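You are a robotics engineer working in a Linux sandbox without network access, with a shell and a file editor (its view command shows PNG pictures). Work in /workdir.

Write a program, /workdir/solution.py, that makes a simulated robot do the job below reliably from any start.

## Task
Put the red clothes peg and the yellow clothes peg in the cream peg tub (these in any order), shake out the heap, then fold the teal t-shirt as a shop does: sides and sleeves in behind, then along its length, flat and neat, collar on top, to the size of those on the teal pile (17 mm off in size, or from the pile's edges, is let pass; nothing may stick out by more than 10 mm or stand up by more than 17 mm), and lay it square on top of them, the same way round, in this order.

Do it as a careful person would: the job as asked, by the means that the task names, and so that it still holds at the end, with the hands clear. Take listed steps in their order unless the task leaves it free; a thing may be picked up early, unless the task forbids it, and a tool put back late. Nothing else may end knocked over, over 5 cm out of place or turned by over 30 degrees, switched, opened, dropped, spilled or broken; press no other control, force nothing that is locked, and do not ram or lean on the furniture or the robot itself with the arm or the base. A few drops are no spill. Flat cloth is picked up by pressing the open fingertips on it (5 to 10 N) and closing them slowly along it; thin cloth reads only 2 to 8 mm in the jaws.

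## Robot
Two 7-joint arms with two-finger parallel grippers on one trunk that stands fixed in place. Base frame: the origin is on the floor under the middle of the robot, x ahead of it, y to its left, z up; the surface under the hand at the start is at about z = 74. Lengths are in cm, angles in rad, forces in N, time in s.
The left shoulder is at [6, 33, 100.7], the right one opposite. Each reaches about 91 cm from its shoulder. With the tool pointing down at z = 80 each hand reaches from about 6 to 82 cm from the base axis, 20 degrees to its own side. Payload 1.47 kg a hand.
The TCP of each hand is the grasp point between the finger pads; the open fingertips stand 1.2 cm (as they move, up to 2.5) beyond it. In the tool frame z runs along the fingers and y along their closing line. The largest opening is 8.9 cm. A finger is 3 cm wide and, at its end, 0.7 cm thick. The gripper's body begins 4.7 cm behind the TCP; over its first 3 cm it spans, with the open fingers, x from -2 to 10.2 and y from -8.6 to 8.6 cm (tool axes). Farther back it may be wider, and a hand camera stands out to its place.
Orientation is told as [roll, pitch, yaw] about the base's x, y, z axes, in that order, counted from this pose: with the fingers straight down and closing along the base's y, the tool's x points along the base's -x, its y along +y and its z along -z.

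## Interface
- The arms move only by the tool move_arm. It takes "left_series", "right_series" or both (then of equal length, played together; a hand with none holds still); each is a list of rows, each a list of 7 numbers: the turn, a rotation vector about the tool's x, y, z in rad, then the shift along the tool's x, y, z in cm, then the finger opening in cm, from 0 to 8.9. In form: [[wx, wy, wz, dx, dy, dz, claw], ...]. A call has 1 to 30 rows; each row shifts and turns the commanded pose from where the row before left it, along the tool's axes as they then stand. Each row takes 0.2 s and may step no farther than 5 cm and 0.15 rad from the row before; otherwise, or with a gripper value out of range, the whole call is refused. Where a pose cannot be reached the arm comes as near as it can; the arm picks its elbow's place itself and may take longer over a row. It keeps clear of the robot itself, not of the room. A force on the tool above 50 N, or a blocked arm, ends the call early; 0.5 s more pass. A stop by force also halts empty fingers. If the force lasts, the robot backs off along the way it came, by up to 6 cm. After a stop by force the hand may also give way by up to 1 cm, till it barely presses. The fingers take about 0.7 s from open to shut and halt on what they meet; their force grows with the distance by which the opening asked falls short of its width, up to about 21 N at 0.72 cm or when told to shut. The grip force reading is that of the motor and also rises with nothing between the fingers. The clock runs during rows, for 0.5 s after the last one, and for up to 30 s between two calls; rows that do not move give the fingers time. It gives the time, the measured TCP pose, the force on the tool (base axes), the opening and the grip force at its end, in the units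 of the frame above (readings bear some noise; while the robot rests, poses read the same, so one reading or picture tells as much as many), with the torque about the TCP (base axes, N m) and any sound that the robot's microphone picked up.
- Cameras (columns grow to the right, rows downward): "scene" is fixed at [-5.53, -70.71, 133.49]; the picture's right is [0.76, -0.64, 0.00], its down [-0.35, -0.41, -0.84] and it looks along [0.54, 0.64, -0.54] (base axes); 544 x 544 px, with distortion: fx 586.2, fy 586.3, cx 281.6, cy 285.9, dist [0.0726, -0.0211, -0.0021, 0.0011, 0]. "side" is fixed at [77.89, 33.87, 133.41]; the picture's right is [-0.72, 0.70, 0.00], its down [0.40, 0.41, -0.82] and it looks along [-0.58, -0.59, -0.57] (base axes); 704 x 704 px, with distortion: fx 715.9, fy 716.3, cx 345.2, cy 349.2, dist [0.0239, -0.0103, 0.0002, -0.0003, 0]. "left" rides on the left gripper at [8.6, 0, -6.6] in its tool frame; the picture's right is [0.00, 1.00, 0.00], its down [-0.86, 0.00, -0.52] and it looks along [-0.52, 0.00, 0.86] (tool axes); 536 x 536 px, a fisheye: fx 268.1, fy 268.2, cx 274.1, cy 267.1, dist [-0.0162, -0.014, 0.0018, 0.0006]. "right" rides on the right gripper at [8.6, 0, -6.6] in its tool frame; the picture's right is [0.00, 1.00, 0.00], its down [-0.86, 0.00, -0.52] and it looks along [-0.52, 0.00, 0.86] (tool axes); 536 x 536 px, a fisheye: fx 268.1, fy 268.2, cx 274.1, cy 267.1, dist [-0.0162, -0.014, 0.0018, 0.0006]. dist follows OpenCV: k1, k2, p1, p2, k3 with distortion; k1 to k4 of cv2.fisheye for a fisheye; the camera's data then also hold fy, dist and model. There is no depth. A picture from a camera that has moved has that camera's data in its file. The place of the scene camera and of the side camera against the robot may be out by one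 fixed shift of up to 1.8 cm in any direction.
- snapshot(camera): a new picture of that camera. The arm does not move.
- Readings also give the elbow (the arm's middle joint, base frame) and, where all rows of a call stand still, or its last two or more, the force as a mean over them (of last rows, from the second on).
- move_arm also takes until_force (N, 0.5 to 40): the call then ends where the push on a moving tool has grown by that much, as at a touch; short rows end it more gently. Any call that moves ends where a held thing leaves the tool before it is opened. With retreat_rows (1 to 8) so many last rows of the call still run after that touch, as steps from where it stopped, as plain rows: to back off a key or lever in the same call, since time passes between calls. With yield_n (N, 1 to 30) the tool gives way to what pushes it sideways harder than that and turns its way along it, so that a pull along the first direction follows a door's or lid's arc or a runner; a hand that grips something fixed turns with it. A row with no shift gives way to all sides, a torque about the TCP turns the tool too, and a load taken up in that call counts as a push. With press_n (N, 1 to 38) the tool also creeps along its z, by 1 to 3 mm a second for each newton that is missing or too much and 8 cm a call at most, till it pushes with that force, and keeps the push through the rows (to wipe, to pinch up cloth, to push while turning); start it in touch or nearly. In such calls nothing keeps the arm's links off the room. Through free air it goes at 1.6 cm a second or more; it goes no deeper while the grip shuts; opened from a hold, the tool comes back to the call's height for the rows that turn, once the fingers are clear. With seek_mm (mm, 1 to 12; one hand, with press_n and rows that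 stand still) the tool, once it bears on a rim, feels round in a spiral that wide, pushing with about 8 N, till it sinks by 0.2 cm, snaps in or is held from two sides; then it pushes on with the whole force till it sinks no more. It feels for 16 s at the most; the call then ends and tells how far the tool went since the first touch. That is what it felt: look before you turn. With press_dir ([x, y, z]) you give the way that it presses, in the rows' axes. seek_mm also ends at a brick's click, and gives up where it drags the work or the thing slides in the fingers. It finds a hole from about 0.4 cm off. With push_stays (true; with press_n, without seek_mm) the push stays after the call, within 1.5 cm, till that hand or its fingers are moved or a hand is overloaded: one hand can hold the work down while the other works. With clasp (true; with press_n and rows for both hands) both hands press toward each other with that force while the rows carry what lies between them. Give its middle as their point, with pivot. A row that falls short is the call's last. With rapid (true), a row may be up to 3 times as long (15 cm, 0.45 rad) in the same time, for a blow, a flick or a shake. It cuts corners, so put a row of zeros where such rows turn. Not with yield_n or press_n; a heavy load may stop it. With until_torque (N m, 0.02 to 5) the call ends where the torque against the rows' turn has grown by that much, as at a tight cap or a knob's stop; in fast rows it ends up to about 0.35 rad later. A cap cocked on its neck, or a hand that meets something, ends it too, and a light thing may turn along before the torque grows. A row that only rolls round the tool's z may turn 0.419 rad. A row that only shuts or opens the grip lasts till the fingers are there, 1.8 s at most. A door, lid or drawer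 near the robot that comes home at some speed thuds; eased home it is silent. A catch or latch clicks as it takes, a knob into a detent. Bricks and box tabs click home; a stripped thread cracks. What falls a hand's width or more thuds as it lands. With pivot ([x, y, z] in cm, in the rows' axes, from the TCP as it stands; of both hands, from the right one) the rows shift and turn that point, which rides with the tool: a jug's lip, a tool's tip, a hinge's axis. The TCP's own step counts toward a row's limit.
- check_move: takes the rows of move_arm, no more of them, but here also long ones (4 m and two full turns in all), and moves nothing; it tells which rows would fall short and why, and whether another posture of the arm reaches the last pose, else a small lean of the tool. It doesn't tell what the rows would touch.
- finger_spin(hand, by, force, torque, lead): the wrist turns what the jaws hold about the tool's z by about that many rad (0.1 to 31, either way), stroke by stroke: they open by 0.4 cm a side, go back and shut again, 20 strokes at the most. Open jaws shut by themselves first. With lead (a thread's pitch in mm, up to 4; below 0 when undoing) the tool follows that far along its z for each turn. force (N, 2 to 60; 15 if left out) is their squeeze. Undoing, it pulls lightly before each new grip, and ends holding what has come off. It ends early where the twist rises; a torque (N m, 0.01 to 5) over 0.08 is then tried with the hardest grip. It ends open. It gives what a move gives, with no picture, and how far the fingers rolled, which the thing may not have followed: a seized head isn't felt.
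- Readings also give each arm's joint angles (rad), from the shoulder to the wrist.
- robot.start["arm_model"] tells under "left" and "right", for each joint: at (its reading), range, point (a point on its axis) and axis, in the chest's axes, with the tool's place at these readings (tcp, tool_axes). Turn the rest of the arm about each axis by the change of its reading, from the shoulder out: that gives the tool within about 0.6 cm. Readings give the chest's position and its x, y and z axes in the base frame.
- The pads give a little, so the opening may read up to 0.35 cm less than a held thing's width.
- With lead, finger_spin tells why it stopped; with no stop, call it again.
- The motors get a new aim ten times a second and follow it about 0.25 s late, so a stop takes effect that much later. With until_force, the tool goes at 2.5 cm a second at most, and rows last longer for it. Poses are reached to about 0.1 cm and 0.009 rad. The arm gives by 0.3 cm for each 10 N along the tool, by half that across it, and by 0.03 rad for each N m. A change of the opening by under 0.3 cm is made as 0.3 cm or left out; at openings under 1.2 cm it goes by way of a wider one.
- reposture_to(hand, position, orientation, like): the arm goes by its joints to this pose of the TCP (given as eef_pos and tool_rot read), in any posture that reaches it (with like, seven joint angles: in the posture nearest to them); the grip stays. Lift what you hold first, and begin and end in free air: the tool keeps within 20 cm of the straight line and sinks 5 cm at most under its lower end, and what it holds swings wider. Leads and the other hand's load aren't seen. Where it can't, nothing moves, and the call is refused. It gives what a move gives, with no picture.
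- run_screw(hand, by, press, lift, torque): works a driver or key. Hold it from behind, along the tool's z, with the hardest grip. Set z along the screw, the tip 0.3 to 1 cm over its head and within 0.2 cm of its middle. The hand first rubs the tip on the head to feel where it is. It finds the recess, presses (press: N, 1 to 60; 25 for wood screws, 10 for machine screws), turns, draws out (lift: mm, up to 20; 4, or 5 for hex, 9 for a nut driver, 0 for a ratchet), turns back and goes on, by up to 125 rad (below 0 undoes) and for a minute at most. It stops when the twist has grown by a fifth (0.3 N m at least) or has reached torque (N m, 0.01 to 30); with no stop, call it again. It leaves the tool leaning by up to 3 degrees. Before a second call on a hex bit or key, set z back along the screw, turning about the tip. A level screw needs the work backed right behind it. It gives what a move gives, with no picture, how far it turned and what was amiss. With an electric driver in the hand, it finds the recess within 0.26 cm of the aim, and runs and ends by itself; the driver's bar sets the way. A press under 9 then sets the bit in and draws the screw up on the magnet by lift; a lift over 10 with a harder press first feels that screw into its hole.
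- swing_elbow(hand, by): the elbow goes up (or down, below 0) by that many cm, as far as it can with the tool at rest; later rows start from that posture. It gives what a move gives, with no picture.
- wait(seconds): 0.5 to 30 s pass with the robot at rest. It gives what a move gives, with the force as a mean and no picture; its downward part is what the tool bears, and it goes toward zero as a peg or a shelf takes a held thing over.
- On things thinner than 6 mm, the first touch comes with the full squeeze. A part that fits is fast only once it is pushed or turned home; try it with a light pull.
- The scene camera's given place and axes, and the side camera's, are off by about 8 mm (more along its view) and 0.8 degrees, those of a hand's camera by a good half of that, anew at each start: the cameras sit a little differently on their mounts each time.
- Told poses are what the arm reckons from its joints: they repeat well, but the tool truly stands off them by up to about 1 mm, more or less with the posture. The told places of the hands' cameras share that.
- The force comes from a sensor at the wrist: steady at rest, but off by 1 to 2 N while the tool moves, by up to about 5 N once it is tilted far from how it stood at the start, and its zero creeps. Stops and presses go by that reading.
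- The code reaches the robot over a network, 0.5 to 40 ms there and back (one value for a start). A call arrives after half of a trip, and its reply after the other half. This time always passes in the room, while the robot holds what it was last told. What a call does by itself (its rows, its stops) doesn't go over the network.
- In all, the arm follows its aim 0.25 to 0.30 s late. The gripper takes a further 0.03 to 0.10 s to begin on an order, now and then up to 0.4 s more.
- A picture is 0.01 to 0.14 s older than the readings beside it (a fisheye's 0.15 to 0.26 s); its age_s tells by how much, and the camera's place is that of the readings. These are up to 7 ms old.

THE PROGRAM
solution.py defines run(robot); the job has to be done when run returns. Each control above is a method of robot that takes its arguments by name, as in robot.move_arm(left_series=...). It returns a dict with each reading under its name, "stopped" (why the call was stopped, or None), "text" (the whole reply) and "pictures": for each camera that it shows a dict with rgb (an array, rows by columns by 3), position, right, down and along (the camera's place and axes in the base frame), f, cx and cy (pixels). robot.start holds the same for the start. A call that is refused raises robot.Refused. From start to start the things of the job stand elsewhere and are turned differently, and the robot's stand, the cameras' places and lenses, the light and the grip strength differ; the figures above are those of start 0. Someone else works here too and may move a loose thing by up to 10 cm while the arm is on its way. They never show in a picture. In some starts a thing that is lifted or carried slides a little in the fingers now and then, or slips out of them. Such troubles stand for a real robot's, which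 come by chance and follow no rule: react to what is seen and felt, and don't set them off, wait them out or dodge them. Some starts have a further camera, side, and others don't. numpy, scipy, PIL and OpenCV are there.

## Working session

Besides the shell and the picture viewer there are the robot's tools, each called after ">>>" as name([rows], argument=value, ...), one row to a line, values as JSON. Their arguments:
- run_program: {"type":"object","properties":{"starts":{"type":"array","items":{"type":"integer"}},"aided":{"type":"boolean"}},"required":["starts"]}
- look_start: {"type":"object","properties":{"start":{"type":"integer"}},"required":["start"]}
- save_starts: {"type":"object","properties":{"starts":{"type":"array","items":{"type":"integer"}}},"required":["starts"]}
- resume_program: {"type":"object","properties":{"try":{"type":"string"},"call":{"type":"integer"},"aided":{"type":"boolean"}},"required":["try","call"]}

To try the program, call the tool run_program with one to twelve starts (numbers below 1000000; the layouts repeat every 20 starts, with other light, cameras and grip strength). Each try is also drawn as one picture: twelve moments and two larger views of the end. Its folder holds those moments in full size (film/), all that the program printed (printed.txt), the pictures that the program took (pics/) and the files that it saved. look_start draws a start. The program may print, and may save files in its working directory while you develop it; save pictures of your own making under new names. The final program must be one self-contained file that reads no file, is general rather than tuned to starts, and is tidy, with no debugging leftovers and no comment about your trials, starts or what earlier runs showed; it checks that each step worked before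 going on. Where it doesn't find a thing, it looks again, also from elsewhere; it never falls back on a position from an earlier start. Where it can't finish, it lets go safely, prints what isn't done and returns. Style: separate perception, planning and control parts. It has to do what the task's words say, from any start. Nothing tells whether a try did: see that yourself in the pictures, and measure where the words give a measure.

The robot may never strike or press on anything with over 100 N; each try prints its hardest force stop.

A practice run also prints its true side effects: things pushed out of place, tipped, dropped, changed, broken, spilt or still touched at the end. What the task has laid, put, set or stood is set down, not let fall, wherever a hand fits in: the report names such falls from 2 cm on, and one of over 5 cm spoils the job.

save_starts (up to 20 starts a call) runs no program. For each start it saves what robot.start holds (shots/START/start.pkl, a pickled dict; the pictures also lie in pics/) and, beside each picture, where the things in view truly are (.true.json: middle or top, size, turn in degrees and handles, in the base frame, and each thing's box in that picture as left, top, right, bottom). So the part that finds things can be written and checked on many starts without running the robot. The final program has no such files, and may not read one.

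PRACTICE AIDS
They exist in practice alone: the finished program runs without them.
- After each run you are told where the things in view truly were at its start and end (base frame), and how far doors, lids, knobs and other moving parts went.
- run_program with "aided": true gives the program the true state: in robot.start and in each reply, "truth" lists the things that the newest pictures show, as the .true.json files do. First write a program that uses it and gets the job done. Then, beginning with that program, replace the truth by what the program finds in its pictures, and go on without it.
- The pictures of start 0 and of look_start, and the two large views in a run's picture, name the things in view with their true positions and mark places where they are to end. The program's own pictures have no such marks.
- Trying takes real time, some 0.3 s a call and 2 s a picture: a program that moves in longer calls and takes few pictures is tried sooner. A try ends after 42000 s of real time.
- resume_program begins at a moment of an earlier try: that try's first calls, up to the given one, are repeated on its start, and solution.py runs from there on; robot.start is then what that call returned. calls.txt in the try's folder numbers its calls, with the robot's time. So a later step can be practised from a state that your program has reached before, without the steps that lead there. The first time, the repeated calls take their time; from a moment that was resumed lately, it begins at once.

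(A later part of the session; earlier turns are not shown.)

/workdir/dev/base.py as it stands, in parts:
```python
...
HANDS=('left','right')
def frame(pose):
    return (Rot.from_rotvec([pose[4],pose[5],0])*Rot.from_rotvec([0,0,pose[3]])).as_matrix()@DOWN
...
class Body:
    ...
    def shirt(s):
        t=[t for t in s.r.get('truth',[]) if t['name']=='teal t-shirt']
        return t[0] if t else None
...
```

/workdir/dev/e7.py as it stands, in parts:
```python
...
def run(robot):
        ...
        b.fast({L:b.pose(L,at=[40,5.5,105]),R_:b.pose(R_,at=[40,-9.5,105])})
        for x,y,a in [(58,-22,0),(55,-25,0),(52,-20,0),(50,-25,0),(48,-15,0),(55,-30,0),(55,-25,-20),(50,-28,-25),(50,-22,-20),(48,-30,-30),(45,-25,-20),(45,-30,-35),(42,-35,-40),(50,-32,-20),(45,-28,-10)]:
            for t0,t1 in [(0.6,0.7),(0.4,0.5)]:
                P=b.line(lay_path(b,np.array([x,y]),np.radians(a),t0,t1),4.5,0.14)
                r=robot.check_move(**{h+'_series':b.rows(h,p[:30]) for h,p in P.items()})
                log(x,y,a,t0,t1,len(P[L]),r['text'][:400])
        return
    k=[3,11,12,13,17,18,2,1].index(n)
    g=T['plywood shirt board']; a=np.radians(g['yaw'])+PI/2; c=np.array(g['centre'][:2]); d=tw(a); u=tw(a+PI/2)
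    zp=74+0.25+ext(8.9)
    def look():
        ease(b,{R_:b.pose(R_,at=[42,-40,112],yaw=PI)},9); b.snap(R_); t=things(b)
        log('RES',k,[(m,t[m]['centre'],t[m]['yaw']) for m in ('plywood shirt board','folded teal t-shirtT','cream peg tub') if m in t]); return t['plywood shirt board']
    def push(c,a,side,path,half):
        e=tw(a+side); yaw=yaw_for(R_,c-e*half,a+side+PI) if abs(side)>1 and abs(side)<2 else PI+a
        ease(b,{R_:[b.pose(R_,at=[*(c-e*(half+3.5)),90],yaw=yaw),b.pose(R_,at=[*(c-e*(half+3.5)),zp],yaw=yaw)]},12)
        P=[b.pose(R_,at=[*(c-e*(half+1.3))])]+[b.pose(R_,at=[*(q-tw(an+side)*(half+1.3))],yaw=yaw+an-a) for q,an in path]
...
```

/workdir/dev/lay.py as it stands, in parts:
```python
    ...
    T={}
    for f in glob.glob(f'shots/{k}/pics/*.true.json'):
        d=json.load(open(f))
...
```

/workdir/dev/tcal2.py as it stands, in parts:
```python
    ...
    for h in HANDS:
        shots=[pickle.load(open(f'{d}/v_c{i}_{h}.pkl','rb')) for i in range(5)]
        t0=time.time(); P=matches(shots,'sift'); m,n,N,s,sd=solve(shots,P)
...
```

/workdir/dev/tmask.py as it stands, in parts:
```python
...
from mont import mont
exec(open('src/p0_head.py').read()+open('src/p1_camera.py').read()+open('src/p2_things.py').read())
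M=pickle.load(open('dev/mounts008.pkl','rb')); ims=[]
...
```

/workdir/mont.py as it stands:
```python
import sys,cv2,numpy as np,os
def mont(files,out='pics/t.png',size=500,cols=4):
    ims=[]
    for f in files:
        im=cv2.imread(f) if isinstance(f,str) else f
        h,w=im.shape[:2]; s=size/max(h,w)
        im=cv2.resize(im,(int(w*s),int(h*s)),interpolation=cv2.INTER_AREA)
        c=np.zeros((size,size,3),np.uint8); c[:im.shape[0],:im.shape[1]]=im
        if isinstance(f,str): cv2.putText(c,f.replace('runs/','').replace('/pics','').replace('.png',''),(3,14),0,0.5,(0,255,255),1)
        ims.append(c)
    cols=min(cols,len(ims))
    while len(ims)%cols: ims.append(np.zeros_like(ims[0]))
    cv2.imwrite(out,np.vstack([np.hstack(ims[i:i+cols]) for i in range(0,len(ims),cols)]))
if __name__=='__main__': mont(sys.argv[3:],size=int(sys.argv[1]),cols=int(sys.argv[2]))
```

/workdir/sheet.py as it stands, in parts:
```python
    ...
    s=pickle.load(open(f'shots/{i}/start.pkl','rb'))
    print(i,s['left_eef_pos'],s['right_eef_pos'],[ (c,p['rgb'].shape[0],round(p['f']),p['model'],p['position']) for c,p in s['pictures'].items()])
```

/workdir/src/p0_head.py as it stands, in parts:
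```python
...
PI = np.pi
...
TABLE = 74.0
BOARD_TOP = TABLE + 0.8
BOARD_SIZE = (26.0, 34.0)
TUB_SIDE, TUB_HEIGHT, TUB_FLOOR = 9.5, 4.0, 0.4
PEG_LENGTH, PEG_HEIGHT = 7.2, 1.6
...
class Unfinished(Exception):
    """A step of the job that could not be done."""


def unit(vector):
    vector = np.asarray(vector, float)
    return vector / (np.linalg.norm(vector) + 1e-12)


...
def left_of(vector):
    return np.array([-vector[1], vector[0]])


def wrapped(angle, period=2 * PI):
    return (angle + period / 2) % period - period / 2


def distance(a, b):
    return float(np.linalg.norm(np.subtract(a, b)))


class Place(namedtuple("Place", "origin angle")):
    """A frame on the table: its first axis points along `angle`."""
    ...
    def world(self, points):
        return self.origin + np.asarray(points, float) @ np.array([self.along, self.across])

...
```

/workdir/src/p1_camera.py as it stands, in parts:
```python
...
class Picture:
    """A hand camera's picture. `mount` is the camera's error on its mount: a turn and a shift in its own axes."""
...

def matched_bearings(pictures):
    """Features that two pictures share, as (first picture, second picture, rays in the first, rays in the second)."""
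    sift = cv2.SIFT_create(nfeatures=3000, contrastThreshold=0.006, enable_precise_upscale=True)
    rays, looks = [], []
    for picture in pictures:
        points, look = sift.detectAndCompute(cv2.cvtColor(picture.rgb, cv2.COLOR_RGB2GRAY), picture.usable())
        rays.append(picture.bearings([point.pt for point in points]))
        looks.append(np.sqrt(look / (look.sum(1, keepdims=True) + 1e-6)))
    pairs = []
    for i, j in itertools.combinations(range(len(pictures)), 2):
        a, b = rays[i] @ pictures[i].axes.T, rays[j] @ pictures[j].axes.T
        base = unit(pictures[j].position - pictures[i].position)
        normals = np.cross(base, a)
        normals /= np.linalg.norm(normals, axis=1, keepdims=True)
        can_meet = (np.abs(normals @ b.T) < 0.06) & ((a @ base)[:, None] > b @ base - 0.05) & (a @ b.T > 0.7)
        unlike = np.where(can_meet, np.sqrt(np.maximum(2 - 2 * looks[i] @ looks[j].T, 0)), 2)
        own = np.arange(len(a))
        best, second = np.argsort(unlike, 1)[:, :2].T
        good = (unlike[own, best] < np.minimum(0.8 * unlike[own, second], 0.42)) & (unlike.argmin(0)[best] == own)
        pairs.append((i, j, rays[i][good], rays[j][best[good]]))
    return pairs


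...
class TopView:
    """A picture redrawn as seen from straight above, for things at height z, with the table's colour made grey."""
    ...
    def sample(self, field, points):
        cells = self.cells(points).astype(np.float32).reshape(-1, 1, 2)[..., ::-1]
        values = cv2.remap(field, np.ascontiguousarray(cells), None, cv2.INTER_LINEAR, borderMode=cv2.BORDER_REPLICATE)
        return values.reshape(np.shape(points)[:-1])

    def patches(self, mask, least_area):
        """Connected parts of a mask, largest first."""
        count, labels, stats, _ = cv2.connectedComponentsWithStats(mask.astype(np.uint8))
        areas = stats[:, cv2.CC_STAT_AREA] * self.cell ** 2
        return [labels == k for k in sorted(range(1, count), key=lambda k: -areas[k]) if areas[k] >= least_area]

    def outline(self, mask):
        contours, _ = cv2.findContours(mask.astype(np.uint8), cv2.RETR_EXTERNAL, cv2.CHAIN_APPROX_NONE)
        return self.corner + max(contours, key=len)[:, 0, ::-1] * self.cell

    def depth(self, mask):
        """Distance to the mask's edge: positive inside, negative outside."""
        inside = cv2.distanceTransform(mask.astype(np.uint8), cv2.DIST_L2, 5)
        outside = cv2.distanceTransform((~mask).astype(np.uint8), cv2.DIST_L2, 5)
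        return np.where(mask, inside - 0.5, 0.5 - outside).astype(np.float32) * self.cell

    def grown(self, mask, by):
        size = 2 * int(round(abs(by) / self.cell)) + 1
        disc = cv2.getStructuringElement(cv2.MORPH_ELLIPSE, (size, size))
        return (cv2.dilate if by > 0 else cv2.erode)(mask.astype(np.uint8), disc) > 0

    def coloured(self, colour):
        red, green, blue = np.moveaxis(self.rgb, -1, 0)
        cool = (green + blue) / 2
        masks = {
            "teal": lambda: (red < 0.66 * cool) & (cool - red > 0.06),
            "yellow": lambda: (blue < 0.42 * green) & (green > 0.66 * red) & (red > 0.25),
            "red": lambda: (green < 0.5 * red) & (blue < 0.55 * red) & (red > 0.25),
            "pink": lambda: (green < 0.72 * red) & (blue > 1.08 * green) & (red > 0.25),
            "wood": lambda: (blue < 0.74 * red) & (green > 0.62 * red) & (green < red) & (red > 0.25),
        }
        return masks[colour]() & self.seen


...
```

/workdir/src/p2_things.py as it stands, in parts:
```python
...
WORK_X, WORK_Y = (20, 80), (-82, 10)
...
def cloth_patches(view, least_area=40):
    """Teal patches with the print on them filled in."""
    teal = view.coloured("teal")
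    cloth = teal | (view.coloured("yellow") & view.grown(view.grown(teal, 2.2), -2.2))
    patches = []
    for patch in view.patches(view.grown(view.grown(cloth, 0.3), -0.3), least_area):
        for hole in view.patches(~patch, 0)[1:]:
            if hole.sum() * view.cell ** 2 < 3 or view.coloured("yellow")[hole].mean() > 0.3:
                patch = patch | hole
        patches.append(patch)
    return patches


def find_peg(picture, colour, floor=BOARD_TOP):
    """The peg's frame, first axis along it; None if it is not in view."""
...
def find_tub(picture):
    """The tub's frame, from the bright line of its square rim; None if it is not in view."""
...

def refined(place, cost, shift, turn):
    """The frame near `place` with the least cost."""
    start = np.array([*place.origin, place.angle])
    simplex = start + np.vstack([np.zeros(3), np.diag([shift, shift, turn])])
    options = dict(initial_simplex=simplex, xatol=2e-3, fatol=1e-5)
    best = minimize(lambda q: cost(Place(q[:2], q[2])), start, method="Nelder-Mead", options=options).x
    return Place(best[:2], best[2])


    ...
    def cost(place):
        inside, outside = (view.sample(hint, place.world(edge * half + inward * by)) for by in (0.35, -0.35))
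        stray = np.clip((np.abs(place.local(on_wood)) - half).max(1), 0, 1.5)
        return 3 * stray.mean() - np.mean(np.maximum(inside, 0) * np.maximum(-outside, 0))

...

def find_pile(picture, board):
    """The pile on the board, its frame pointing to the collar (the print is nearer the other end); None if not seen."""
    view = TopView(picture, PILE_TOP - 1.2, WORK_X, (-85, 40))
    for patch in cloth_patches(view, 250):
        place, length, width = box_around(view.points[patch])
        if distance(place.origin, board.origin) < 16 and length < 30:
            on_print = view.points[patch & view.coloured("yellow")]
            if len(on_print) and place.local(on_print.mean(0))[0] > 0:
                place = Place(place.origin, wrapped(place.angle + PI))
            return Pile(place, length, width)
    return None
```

View /workdir/pics/t1.png

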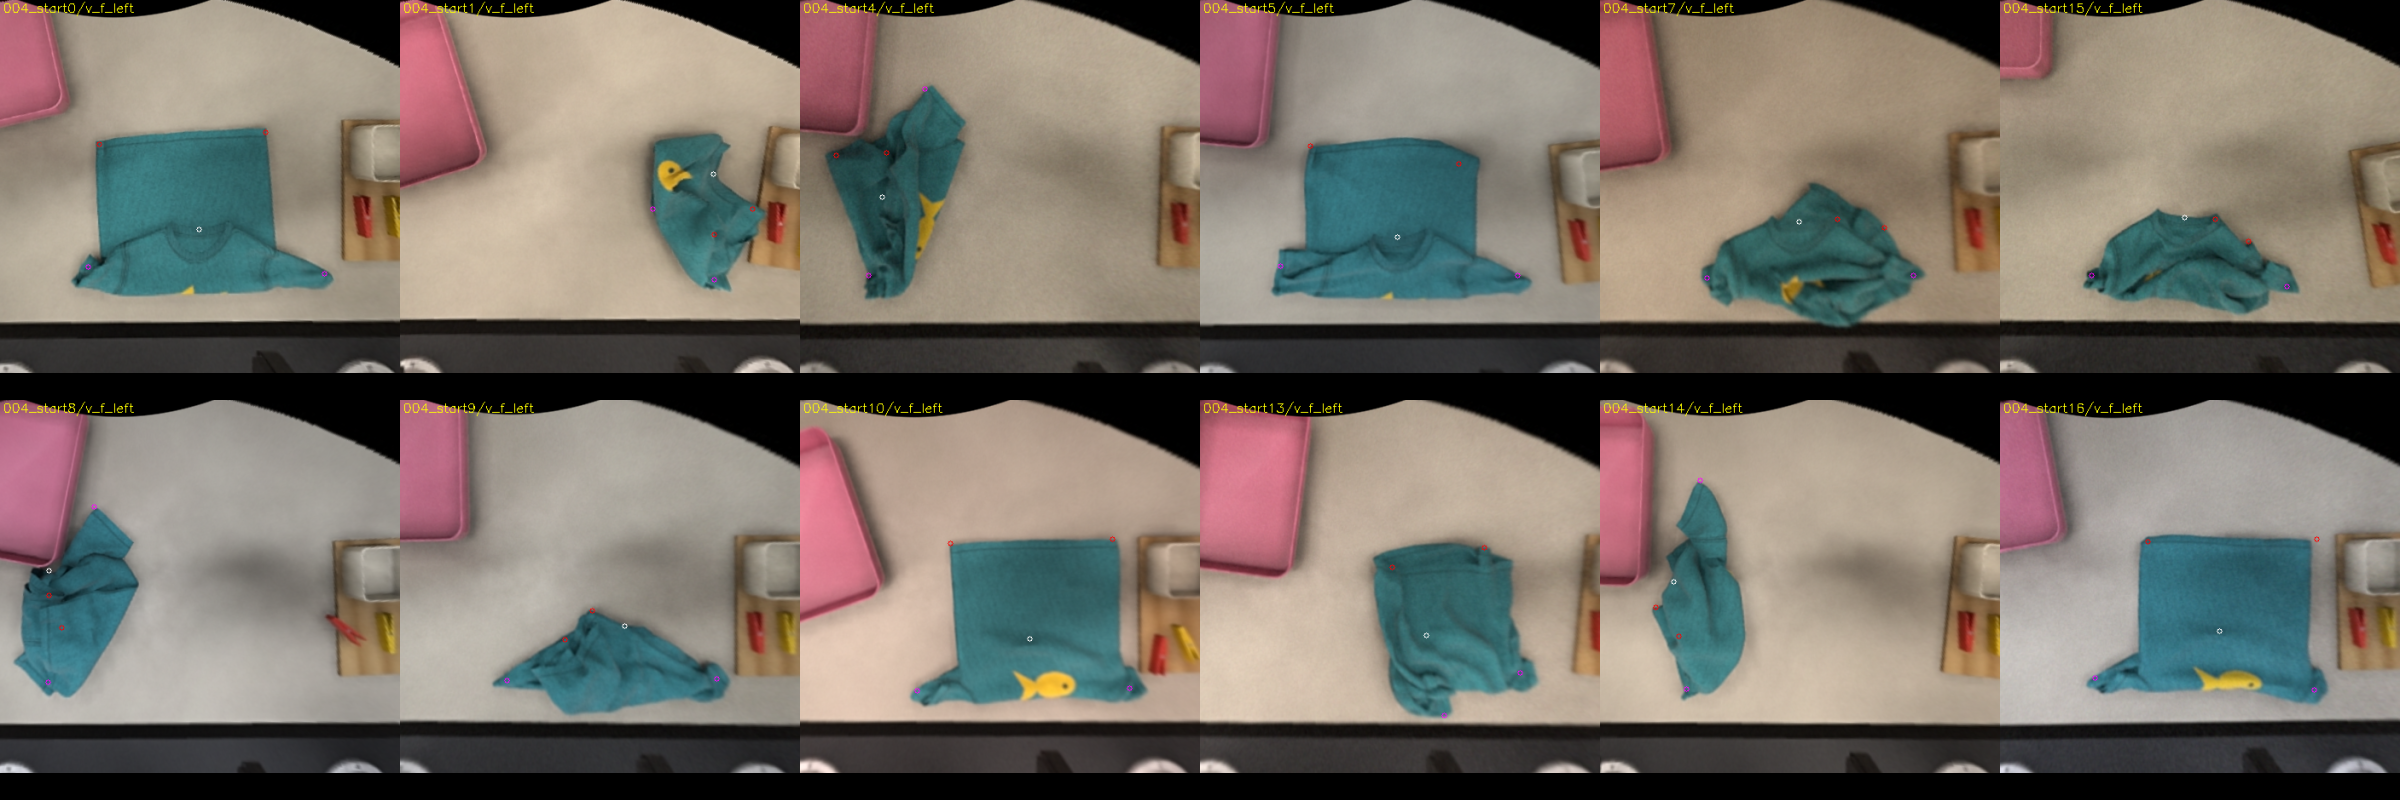

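View /workdir/pics/t.png

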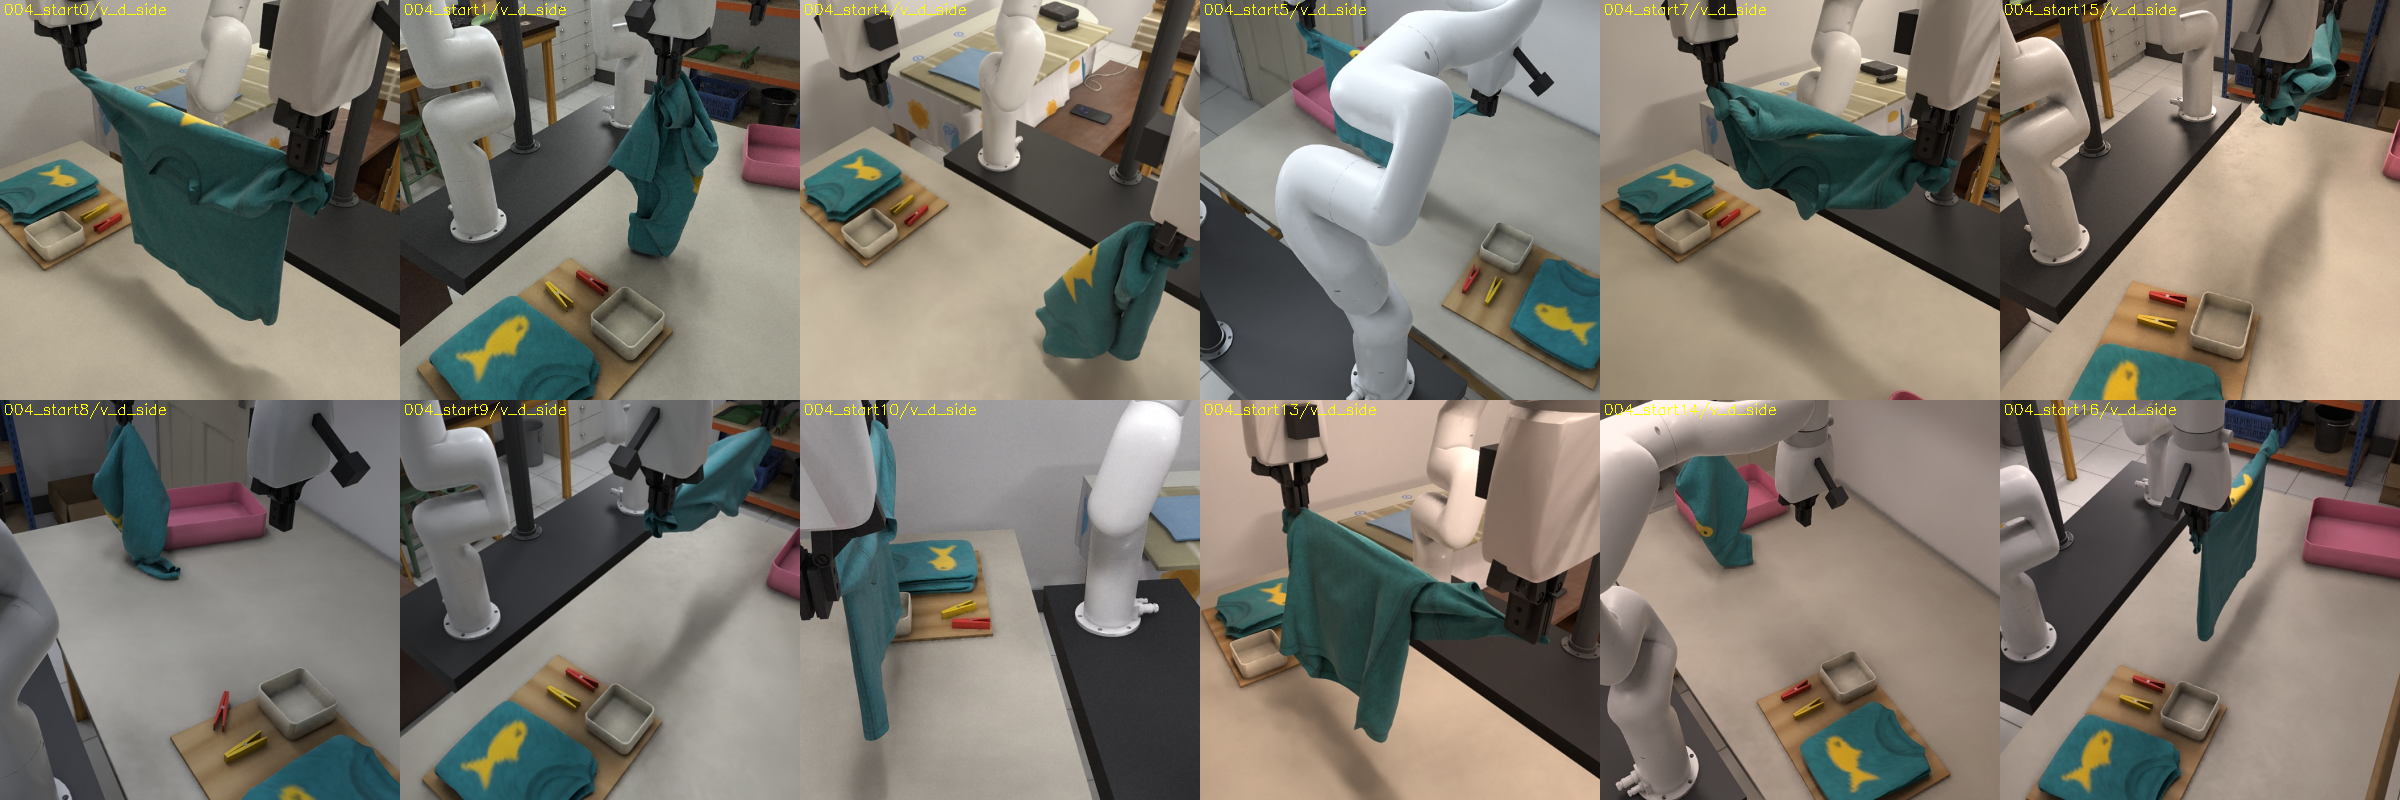

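```bash
cd /workdir; cat > dev/tpink.py <<'E'
import pickle,glob,json,sys
sys.path.insert(0,'.')
exec(open('src/p0_head.py').read()+open('src/p1_camera.py').read()+open('src/p2_things.py').read())
from mont import mont
ims=[]
for k in range(20):
    s=pickle.load(open(f'shots/{k}/start.pkl','rb')); p=Picture(s['pictures']['left'])
    v=TopView(p,81,(20,95),(-10,60),0.25); m=v.patches(v.coloured('pink'),20)
    T={}
    for f in glob.glob(f'shots/{k}/pics/*.true.json'):
        d=json.load(open(f))
        for t in (d if isinstance(d,list) else d['things']): T[t['name']]=t
    b=T['plywood shirt board']; B=Place(np.array(b['centre'][:2]),np.radians(b['yaw']+90)).world([(-13,17),(13,17)])
    P=v.points[m[0]] if m else None
    print(k,'L',s['left_eef_pos'],'R',s['right_eef_pos'],'board left',B.round(0).tolist(),'pink minx %.0f'%P[:,0].min(),[ (x,round(P[P[:,0]<x,1].min())) for x in (48,55,62,72) if (P[:,0]<x).any()])
    ims.append(cv2.resize(s['pictures']['left']['rgb'][...,::-1],(300,300)))
mont(ims,size=300,cols=7)
E
python dev/tpink.py; grep -l moved runs/008_*/log.txt
```

```text
0 L [39.06, -3.49, 105.56] R [41.02, -48.72, 103.99] board left [[31.0, -29.0], [57.0, -29.0]] pink minx 50 [(55, 17), (62, 17), (72, 17)]
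1 L [45.95, -5.22, 98.06] R [39.06, -51.51, 105.22] board left [[30.0, -30.0], [56.0, -34.0]] pink minx 42 [(48, 15), (55, 15), (62, 15), (72, 15)]
2 L [38.93, -4.02, 108.28] R [39.31, -50.65, 107.77] board left [[27.0, -33.0], [53.0, -33.0]] pink minx 49 [(55, 14), (62, 14), (72, 14)]
3 L [38.71, -5.9, 105.2] R [37.57, -55.12, 100.18] board left [[36.0, -37.0], [62.0, -38.0]] pink minx 41 [(48, 13), (55, 13), (62, 13), (72, 13)]
4 L [46.04, -4.78, 102.03] R [41.2, -49.49, 105.81] board left [[30.0, -31.0], [56.0, -32.0]] pink minx 52 [(55, 18), (62, 18), (72, 18)]
5 L [45.86, -6.24, 98.03] R [36.25, -45.28, 110.98] board left [[27.0, -32.0], [52.0, -30.0]] pink minx 50 [(55, 17), (62, 16), (72, 16)]
6 L [52.28, -0.89, 102.66] R [43.12, -47.4, 103.98] board left [[32.0, -29.0], [58.0, -31.0]] pink minx 58 [(62, 19), (72, 19)]
7 L [46.27, 0.7, 103.88] R [47.13, -46.18, 108.56] board left [[29.0, -32.0], [55.0, -30.0]] pink minx 45 [(48, 18), (55, 18), (62, 18), (72, 18)]
8 L [45.78, -6.81, 101.8] R [43.69, -46.9, 103.73] board left [[29.0, -30.0], [54.0, -29.0]] pink minx 48 [(55, 15), (62, 14), (72, 14)]
9 L [38.73, -5.89, 109.54] R [40.46, -52.21, 108.74] board left [[28.0, -28.0], [54.0, -28.0]] pink minx 50 [(55, 17), (62, 17), (72, 17)]
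10 L [46.17, -1.8, 102.51] R [35.68, -43.3, 108.86] board left [[29.0, -30.0], [55.0, -29.0]] pink minx 39 [(48, 15), (55, 15), (62, 15), (72, 15)]
11 L [46.08, -4.33, 101.6] R [38.0, -47.86, 106.94] board left [[27.0, -36.0], [53.0, -35.0]] pink minx 48 [(55, 16), (62, 15), (72, 15)]
12 L [45.78, -6.86, 103.79] R [37.52, -51.91, 107.37] board left [[34.0, -35.0], [60.0, -35.0]] pink minx 62 [(62, 18), (72, 18)]
13 L [46.22, -2.77, 102.23] R [37.42, -54.58, 111.03] board left [[29.0, -35.0], [55.0, -37.0]] pink minx 46 [(48, 13), (55, 12), (62, 12), (72, 12)]
14 L [49.84, 0.47, 104.67] R [41.33, -49.6, 101.04] board left [[29.0, -29.0], [55.0, -32.0]] pink minx 47 [(48, 22), (55, 22), (62, 21), (72, 21)]
15 L [38.56, -6.57, 109.68] R [34.0, -51.64, 101.31] board left [[26.0, -35.0], [51.0, -30.0]] pink minx 60 [(62, 21), (72, 21)]
16 L [50.78, -1.26, 101.86] R [43.27, -47.26, 106.43] board left [[29.0, -30.0], [55.0, -29.0]] pink minx 49 [(55, 17), (62, 17), (72, 17)]
17 L [51.51, -1.38, 100.46] R [28.14, -42.31, 102.05] board left [[26.0, -38.0], [52.0, -36.0]] pink minx 44 [(48, 17), (55, 17), (62, 16), (72, 16)]
18 L [38.94, -4.41, 108.8] R [37.44, -52.07, 111.05] board left [[32.0, -41.0], [58.0, -40.0]] pink minx 50 [(55, 10), (62, 10), (72, 10)]
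19 L [46.16, -3.36, 101.78] R [36.54, -52.67, 109.62] board left [[28.0, -32.0], [54.0, -31.0]] pink minx 53 [(55, 18), (62, 18), (72, 18)]
```

```bash
cd /workdir; python - <<'E'
import re
s=open('src/p1_camera.py').read()
s=s.replace('''"yellow": lambda: (blue < 0.42 * green) & (green > 0.66 * red) & (red > 0.25),
            "red": lambda: (green < 0.5 * red) & (blue < 0.55 * red) & (red > 0.25),''','''"yellow": lambda: (blue < 0.6 * green) & (green > 0.7 * red) & (red > 0.25),
            "red": lambda: (green < 0.57 * red) & (blue < 0.62 * red) & (red > 0.25),''')
s=s.replace('''    def coloured(self, colour):''','''    def area(self, mask):
        return float(mask.sum()) * self.cell ** 2

    def coloured(self, colour):''')
s+='''

class Edge:
    """A line with the thing on its left, to be matched with a field that is +1 on the thing and -1 beside it."""

    def __init__(self, *lines, margin=0.8):
        points, inward = [], []
        for a, b in (pair for line in lines for pair in zip(line, line[1:])):
            count = int(np.ceil(distance(a, b) / 0.8))
            points += [np.add(a, np.subtract(b, a) * (k + 0.5) / count) for k in range(count)]
            inward += [left_of(unit(np.subtract(b, a)))] * count
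        self.points = np.array(points)
        self.probes = np.array([self.points + margin * np.array(inward), self.points - margin * np.array(inward)])

    def match(self, view, field, place):
        inside, outside = view.sample(field, place.world(self.probes))
        return float(np.mean(inside - outside) / 2)

    def settle(self, view, field, place):
        """The best matching frame near `place`."""
        middle = self.points.mean(0)

        def shifted(frame):
            return Place(frame.world(-middle), frame.angle)

        start = Place(place.world(middle), place.angle)
        return shifted(refined(start, lambda frame: -self.match(view, field, shifted(frame)), 0.4, 0.04))

    def search(self, view, field, angles):
        """The best matching frame anywhere in the view."""
        stride = int(round(0.45 / view.cell))
        coarse, middle = np.ascontiguousarray(field[::stride, ::stride]), self.points.mean(0)
        found = []
        for angle in angles:
            cells = np.round(Place(np.zeros(2), angle).world(self.probes - middle) / (stride * view.cell)).astype(int)
            radius = np.abs(cells).max()
            kernel = np.zeros((2 * radius + 1,) * 2, np.float32)
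            for side, weight in zip(cells + radius, (1, -1)):
                np.add.at(kernel, tuple(side.T), weight)
            score = cv2.filter2D(coarse, -1, kernel, borderType=cv2.BORDER_REPLICATE)
            at = view.points[::stride, ::stride][np.unravel_index(score.argmax(), score.shape)]
            found.append((score.max(), Place(Place(at, angle).world(-middle), angle)))
        return self.settle(view, field, max(found, key=lambda item: item[0])[1])


def refined(place, cost, shift, turn):
    """The frame near `place` with the least cost."""
    start = np.array([*place.origin, place.angle])
    simplex = start + np.vstack([np.zeros(3), np.diag([shift, shift, turn])])
    options = dict(initial_simplex=simplex, xatol=4e-3, fatol=1e-4)
    best = minimize(lambda q: cost(Place(q[:2], q[2])), start, method="Nelder-Mead", options=options).x
    return Place(best[:2], best[2])
'''
open('src/p1_camera.py','w').write(s)
s=open('src/p2_things.py').read()
a=s.index('def refined('); b=s.index('def find_pile(')
s=s[:a]+'''def peg_in_tub(picture, tub, colour):
    view = TopView(picture, BOARD_TOP + TUB_FLOOR + 0.6 * PEG_HEIGHT, WORK_X, WORK_Y)
    inside = np.abs(tub.local(view.points)).max(-1) < TUB_SIDE / 2
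    return view.area(view.coloured(colour) & inside) > 2.0


def find_board(picture):
    """The board's frame, first axis along its short side and away from the robot; None if it is not in view."""
    view = TopView(picture, BOARD_TOP, WORK_X, WORK_Y)
    wood = view.grown(view.grown(view.coloured("wood"), -0.3), 0.3)
    bare = (view.rgb.min(-1) > 0.86 * view.rgb.max(-1)) & view.seen
    field = cv2.GaussianBlur(wood.astype(np.float32) - bare, (0, 0), 2)
    rim = Edge([BOARD_CORNERS[k % 4] for k in range(5)], margin=0.5)
    place = rim.search(view, field, np.arange(-PI / 2, PI / 2, 0.04))
    return place if rim.match(view, field, place) > 0.3 else None


'''+s[b:]
s+='''

def find_basin(picture):
    """Points along the rim of the pink washing tub; none if it is not in view."""
    view = TopView(picture, TABLE + BASIN_HEIGHT, (20, 90), (-10, 60), 0.3)
    patches = view.patches(view.coloured("pink"), 30)
    return view.outline(patches[0]) if patches else np.empty((0, 2))
'''
s=s.replace('hole.sum() * view.cell ** 2 < 3','view.area(hole) < 3')
open('src/p2_things.py','w').write(s)
s=open('src/p0_head.py').read()
s=s.replace('BOARD_SIZE = (26.0, 34.0)\n','BOARD_HALF = np.array([13.0, 17.0])\nBOARD_CORNERS = BOARD_HALF * [(1, -1), (1, 1), (-1, 1), (-1, -1)]\nBASIN_HEIGHT = 7.0\n')
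s=s.replace('''    """A step of the job that could not be done."""
''','''    """A step of the job that could not be done."""


class Mishap(Exception):
    """Something went wrong that another attempt may put right."""
''')
open('src/p0_head.py','w').write(s)
E
cat > src/p3_shirt.py <<'E'


# ---------------------------------------------------------------------------
# Perception: the shirt
# ---------------------------------------------------------------------------

# The flat shirt's outline in its own frame, which starts at the hem's middle and points to the collar.
HALF_WIDTH, SHIRT_LENGTH = 15.9, 43.5
HEM_LINE = ((16, HALF_WIDTH), (0, HALF_WIDTH), (0, -HALF_WIDTH), (16, -HALF_WIDTH))
TOP_LINE = ((40.3, -12.5), (43.5, -5.3), (42.3, -2.7), (42, 0), (42.3, 2.7), (43.5, 5.3), (40.3, 12.5))
HEM, TOP = Edge(HEM_LINE), Edge(TOP_LINE)
Fit = namedtuple("Fit", "place match")


class Silhouette:
    """The loose shirt's outline on the table, as far as several pictures agree on it."""

    def __init__(self, pictures, board):
        views = [TopView(picture, TABLE + 0.4, (12, 84), (-42, 42)) for picture in pictures]
        self.view = view = views[0]
        cloth = [each.coloured("teal") | each.coloured("yellow") for each in views]
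        agreed = np.any(cloth, 0) & np.all([mask | ~each.seen for mask, each in zip(cloth, views)], 0)
        off_board = (np.abs(board.local(view.points)) > BOARD_HALF + 0.5).any(-1) & (board.local(view.points)[..., 1] > 0)
        patches = view.patches(view.grown(view.grown(agreed & off_board, 0.45), -0.45), 40)
        if not patches:
            raise Mishap("the shirt is not in view")
        self.mask = ~view.patches(~patches[0], 0)[0]
        self.outline = view.outline(self.mask)
        self.points = view.points[self.mask]
        self.printed = view.points[self.mask & np.any([each.coloured("yellow") for each in views], 0)]
        self.field = np.clip(view.depth(self.mask) / 0.8, -1, 1)

    def fit(self, edge, near=None):
        """Where an edge of the shirt matches best: anywhere, or near a given frame."""
        if near is None:
            place = edge.search(self.view, self.field, np.arange(-PI, PI, 0.07))
        else:
            place = edge.settle(self.view, self.field, near)
        return Fit(place, edge.match(self.view, self.field, place))

    def covers(self, points):
        return float(np.mean(self.view.sample(self.field, points) > 0))

    def shows_print(self, shirt):
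        """Whether the chest print lies on top where the shirt's frame expects it."""
        along, across = shirt.local(self.printed).T
        return np.sum((along > 18) & (along < 36) & (np.abs(across) < 11)) * self.view.cell ** 2 > 14

    def extent(self, frame, axis, low, high):
        """Least and greatest reach along one axis of a frame, typical of the band from `low` to `high` on the other."""
        local = frame.local(self.points)
        bands = [local[np.abs(local[:, 1 - axis] - at) < 0.4, axis] for at in np.linspace(low, high, 7)]
        if not all(len(band) for band in bands):
            raise Mishap("the shirt does not lie where it should")
        return np.median([(band.min(), band.max()) for band in bands], axis=0)

    def outward(self, tip):
        """The way in which a corner of the outline points."""
        near = self.points[np.linalg.norm(self.points - tip, axis=1) < 4.5]
        return unit(tip - near.mean(0))
E
cat > dev/load.py <<'E'
import pickle,glob,sys,time,os
sys.path.insert(0,'/workdir')
exec(compile(''.join(open(f).read() for f in sorted(glob.glob('/workdir/src/p*.py'))),'src','exec'))
np.set_printoptions(precision=2,suppress=True,linewidth=200)
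from mont import mont
def pk(f): return pickle.load(open(f,'rb'))
E
cat > dev/tthings.py <<'E'
exec(open('dev/load.py').read())
M=pk('dev/mounts008.pkl')
for d in sorted(glob.glob('runs/008_*')):
    for tag,w in [('c2',8.9),('g0',3.7),('k1',1.5),('m1',1.5),('n1',2.8),('b0',8.9)]:
        s=pk(f'{d}/v_{tag}_right.pkl'); p=Picture(s,M[d,'right'],w)
        T={t['name']+('T' if 'fold' in t['name'] and t['centre'][2]>77.3 else ''):t for t in s['truth']}
        def e(pl,n,per):
            if pl is None or n not in T: return '  none  '
            return '%.1f %2.0f'%(distance(pl.origin,T[n]['centre'][:2]),np.degrees(wrapped(pl.angle-np.radians(T[n]['yaw'])-PI/2,per)))
        t0=time.time(); tub=find_tub(p)
        o=[e(find_peg(p,c),c+' clothes peg',PI) for c in ('red','yellow') if tag in('c2','g0')]+[e(tub,'cream peg tub',PI/2)]
        if w>8:
            bd=find_board(p); pl=find_pile(p,bd) if bd else None
            o+=[e(bd,'plywood shirt board',PI),e(pl and pl.place,'folded teal t-shirtT',2*PI)]+[''.join('01'[peg_in_tub(p,tub,c)] for c in ('red','yellow'))]
        print(tag+':',','.join(o),end=' | ')
    print(d[14:])
E
python dev/tthings.py
```

```text
c2: 0.2 -0,0.0  1,0.0  0,0.1  0,0.2 -1,00 | g0: 0.1  0,0.1  3,0.1  1 | k1: 0.2  1 | m1: 0.1 -0 | n1: 0.2 -0 | b0: 0.1  0,0.3  0,0.1 -0,11 | 1
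c2: 0.0 -0,0.1  0,0.2 -0,0.0 -0,0.2 -0,00 | g0: 0.2 -0,0.2 -1,0.3 -1 | k1: 0.2  2 | m1: 0.2 -1 | n1: 0.1  0 | b0: 0.2  0,0.1 -0,0.2 -0,01 | 10
c2: 0.7  1,0.3 -1,0.3 -1,0.2 -0,0.2 -0,00 | g0: 0.5 -1,0.4 -0,0.1 -0 | k1: 0.1  0 | m1: 2.5  1 | n1: 0.3 -0 | b0: 0.3 -0,0.4 -0,0.4 -0,00 | 11
c2: 0.2 -1,0.3 -2,0.0  0,0.2 -0,0.1 -0,00 | g0: 0.2 -1,0.1 -0,0.1  0 | k1: 0.1  0 | m1: 1.5 -1 | n1: 0.1 -0 | b0: 0.1 -0,0.2 -0,0.1  0,01 | 13
c2: 0.1 -1,0.1 -2,0.2 -0,0.0 -1,0.1 -1,00 | g0: 0.1 -1,0.1  0,0.2 -0 | k1: 0.1  0 | m1: 0.2  0 | n1: 0.2 -0 | b0: 0.1 -1,0.1 -1,0.1 -0,11 | 15
c2: 0.1 -1,0.2 -2,0.1 -1,0.0 -1,0.1 -0,00 | g0: 0.2 -1,0.3 -0,0.1 -1 | k1: 0.0  1 | m1: 1.1  1 | n1: 0.1 -1 | b0: 0.2 -1,0.1 -0,0.2 -1,11 | 17
c2: 0.3 -1,0.3 -2,0.4 -0,0.1 -1,0.2 -1,00 | g0: 0.5 -1,0.4  0,0.4 -0 | k1: 0.3  0 | m1: 0.2 -0 | n1: 0.2  0 | b0: 0.2 -0,0.1 -0,0.1 -0,10 | 18
c2: 0.2  1,0.2 -1,0.1 -0,0.3 -0,0.2  0,00 | g0: 0.2  0,0.1  1,0.2 -1 | k1: 0.1  1 | m1:   none   | n1: 0.0  0 | b0: 0.0  0,0.3 -0,0.2  0,11 | 3
c2: 0.1 -1,0.1 -1,0.1  0,0.0 -0,0.2 -0,00 | g0: 0.1 -0,0.1  1,0.2  0 | k1: 0.2  0 | m1: 0.5 -0 | n1: 0.3  0 | b0: 0.1 -1,0.1 -0,0.1  0,00 | 5
c2: 0.3  1,0.2  0,0.1  0,0.2  0,0.2 -0,00 | g0: 0.1  0,0.2 -1,0.2  1 | k1: 0.0  0 | m1:   none   | n1: 0.0  0 | b0: 0.2 -0,0.4  0,0.2 -1,00 | 8
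```

```bash
cd /workdir; cat > dev/t1.py <<'E'
exec(open('dev/load.py').read())
M=pk('dev/mounts008.pkl'); ims=[]
for d in sorted(glob.glob('runs/008_*')):
    for tag,w in [('b0',8.9),('n1',2.8)]:
        s=pk(f'{d}/v_{tag}_right.pkl'); p=Picture(s,M[d,'right'],w); tub=find_tub(p)
        v=TopView(p,76.2,(tub.origin[0]-7,tub.origin[0]+7),(tub.origin[1]-7,tub.origin[1]+7),0.1)
        im=np.clip(v.rgb*200,0,255).astype(np.uint8); ims.append(im[::-1,::-1,::-1].copy())
        r,g,b=np.moveaxis(v.rgb[20:-20,20:-20],-1,0)
        if tag=='b0': print(d[14:],np.percentile(g/r,[1,3,6,50]),np.percentile(b/g,[1,3,6,50]))
mont(ims,size=150,cols=10)
E
python dev/t1.py
```

```text
1 [0.49 0.53 0.57 0.94] [0.5  0.56 0.62 0.95]
10 [0.56 0.59 0.63 0.96] [0.52 0.58 0.64 0.96]
11 [0.55 0.59 0.62 0.96] [0.57 0.62 0.66 0.97]
13 [0.56 0.59 0.62 0.94] [0.51 0.58 0.65 0.95]
15 [0.54 0.57 0.61 0.95] [0.56 0.6  0.64 0.94]
17 [0.54 0.59 0.62 0.95] [0.56 0.61 0.65 0.95]
18 [0.51 0.55 0.6  0.96] [0.57 0.63 0.67 0.96]
3 [0.51 0.56 0.61 0.95] [0.53 0.59 0.63 0.95]
5 [0.55 0.58 0.61 0.95] [0.59 0.64 0.68 0.97]
8 [0.56 0.59 0.64 0.97] [0.59 0.64 0.68 0.97]
```

View /workdir/pics/t.png

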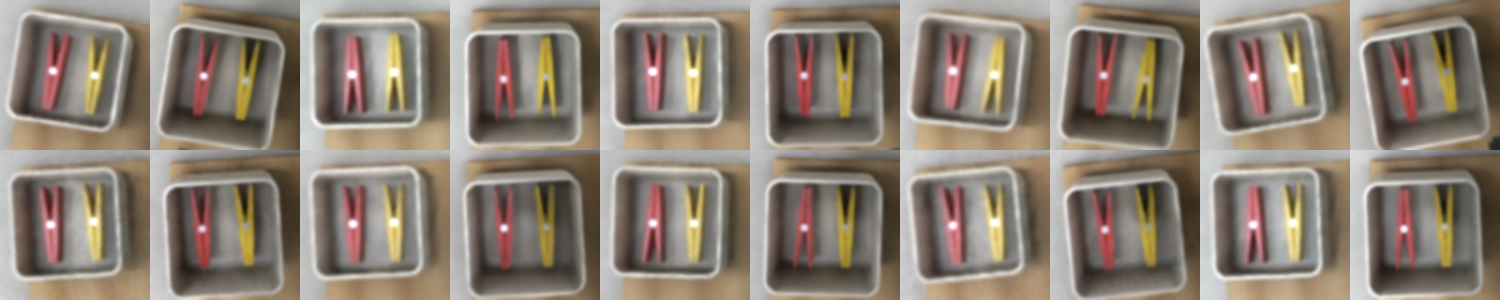

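```bash
cd /workdir; python - <<'E'
s=open('src/p1_camera.py').read()
s=s.replace('''(blue < 0.6 * green) & (green > 0.7 * red) & (red > 0.25),''','''(blue < 0.7 * green) & (green > 0.7 * red) & (blue < 1.3 * green - 0.5 * red) & (red > 0.25),''')
s=s.replace('''(green < 0.57 * red) & (blue < 0.62 * red) & (red > 0.25),''','''(green < 0.64 * red) & (blue < 0.68 * red) & (blue > 0.8 * green) & (red > 0.25),''')
open('src/p1_camera.py','w').write(s)
s=open('src/p2_things.py').read()
s=s.replace('< TUB_SIDE / 2\n    return view.area(view.coloured(colour) & inside) > 2.0','< TUB_SIDE / 2 - 0.8\n    return view.area(view.coloured(colour) & inside) > 1.0')
open('src/p2_things.py','w').write(s)
E
python dev/tthings.py | cut -c1-150
cat > dev/t2.py <<'E'
exec(open('dev/load.py').read())
ims=[]
board=Place(np.array([43.6,-45.9]),0.)
def draw(s,fits,label):
    v=s.view; im=np.clip(v.rgb*190,0,255).astype(np.uint8)[...,::-1].copy()
    def dots(P,c):
        for p in v.cells(P): cv2.circle(im,(int(p[1]+.5),int(p[0]+.5)),1,c,-1)
    dots(s.outline[::3],(255,255,255))
    for f,e,c in fits: dots(f.place.world(e.points),c)
    im=im[::-1,::-1].copy(); cv2.putText(im,label,(3,16),0,0.6,(0,255,255),2); return im
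for f in [f'runs/004_start{k}/v_f' for k in (0,1,4,5,7,15,8,9,10,13,14,16)]+['runs/004_start0/v_a','runs/007_start0/v_flat','runs/006_start0/v_flat']:
    if not os.path.exists(f+'_left.pkl'): continue
    t0=time.time(); s=Silhouette([Picture(pk(f+f'_{h}.pkl')) for h in HANDS],board); t1=time.time()
    a,b=s.fit(HEM),s.fit(TOP)
    print(f,'%.2f %.2f'%(a.match,b.match),a.place.local(b.place.world([43.5,0])),'%.2f'%wrapped(a.place.angle-b.place.angle),s.shows_print(a.place),len(s.printed)*.0225,'%.2f %.2f'%(t1-t0,time.time()-t1))
    ims.append(draw(s,[(a,HEM,(0,0,255)),(b,TOP,(255,0,255))],'%.2f %.2f'%(a.match,b.match)))
mont(ims,size=400,cols=5)
E
python dev/t2.py
```

```text
c2: 0.1  0,0.0  0,0.0  0,0.1  0,0.2 -1,00 | g0: 0.2  1,  none  ,0.1  1 | k1: 0.2  1 | m1: 0.1 -0 | n1: 0.2 -0 | b0: 0.1  0,0.3  0,0.1 -0,11 | 1
c2: 0.3  0,0.2  0,0.2 -0,0.0 -0,0.2 -0,00 | g0: 0.4  0,0.3 -1,0.3 -1 | k1: 0.2  2 | m1: 0.2 -1 | n1: 0.1  0 | b0: 0.2  0,0.1 -0,0.2 -0,11 | 10
c2: 0.5 -0,0.4 -1,0.3 -1,0.2 -0,0.2 -0,00 | g0: 0.4 -1,0.4 -0,0.1 -0 | k1: 0.1  0 | m1: 2.5  1 | n1: 0.3 -0 | b0: 0.3 -0,0.4 -0,0.4 -0,11 | 11
c2: 0.1 -1,0.0 -2,0.0  0,0.2 -0,0.1 -0,00 | g0: 0.2  0,0.4  2,0.1  0 | k1: 0.1  0 | m1: 1.5 -1 | n1: 0.1 -0 | b0: 0.1 -0,0.2 -0,0.1  0,11 | 13
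c2: 0.2 -2,0.2 -1,0.2 -0,0.0 -1,0.1 -1,00 | g0: 0.2 -0,  none  ,0.2 -0 | k1: 0.1  0 | m1: 0.2  0 | n1: 0.2 -0 | b0: 0.1 -1,0.1 -1,0.1 -0,11 | 15
c2: 0.2 -1,0.2 -1,0.1 -1,0.0 -1,0.1 -0,00 | g0: 0.4 -0,  none  ,0.1 -1 | k1: 0.0  1 | m1: 1.1  1 | n1: 0.1 -1 | b0: 0.2 -1,0.1 -0,0.2 -1,11 | 17
c2: 0.5 -1,0.4 -1,0.4 -0,0.1 -1,0.2 -1,00 | g0: 0.6 -0,0.5  0,0.4 -0 | k1: 0.3  0 | m1: 0.2 -0 | n1: 0.2  0 | b0: 0.2 -0,0.1 -0,0.1 -0,11 | 18
c2: 0.2 -2,0.2 -1,0.1 -0,0.3 -0,0.2  0,00 | g0: 0.2  0,  none  ,0.2 -1 | k1: 0.1  1 | m1:   none   | n1: 0.0  0 | b0: 0.0  0,0.3 -0,0.2  0,11 | 3
c2: 0.2 -1,0.2 -1,0.1  0,0.0 -0,0.2 -0,00 | g0: 0.1  0,  none  ,0.2  0 | k1: 0.2  0 | m1: 0.5 -0 | n1: 0.3  0 | b0: 0.1 -1,0.1 -0,0.1  0,11 | 5
c2: 0.1 -2,0.1 -0,0.1  0,0.2  0,0.2 -0,00 | g0: 0.1 -1,0.4 -1,0.2  1 | k1: 0.0  0 | m1:   none   | n1: 0.0  0 | b0: 0.2 -0,0.4  0,0.2 -1,11 | 8
runs/004_start0/v_f 0.88 0.66 [29.53 -6.31] 0.06 False 1.7999999999999998 0.07 0.24
runs/004_start1/v_f 0.38 0.66 [ 0.98 -2.45] 2.79 False 25.83 0.07 0.23
runs/004_start4/v_f 0.51 0.67 [16.37 -1.62] 0.73 False 36.405 0.06 0.23
runs/004_start5/v_f 0.63 0.67 [29.78  0.25] -0.02 False 0.495 0.07 0.23
runs/004_start7/v_f 0.46 0.68 [25.77  6.04] 0.15 False 22.2975 0.06 0.24
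runs/004_start15/v_f 0.44 0.67 [-0.87 -2.92] -3.08 False 0.495 0.06 0.24
runs/004_start8/v_f 0.54 0.69 [-1.33  4.36] -3.12 False 0.0 0.06 0.24
runs/004_start9/v_f 0.49 0.66 [-0.97 -5.73] -3.14 False 0.0 0.06 0.23
runs/004_start10/v_f 0.77 0.67 [ 30.53 -15.84] 0.07 True 40.455 0.06 0.23
runs/004_start13/v_f 0.65 0.71 [-1.08 -2.62] 3.09 False 0.0 0.07 0.23
runs/004_start14/v_f 0.41 0.66 [13.18  0.15] 0.41 False 0.0 0.06 0.24
runs/004_start16/v_f 0.81 0.65 [-1.28 -3.08] -3.11 True 32.49 0.06 0.24
runs/004_start0/v_a 0.30 0.55 [-0.95 -3.77] 3.10 False 0.0 0.07 0.24
runs/007_start0/v_flat 0.86 0.89 [42.36  0.37] 0.03 False 0.0 0.06 0.24
runs/006_start0/v_flat 0.81 0.74 [40.13  4.57] 0.03 False 0.0 0.07 0.24
```

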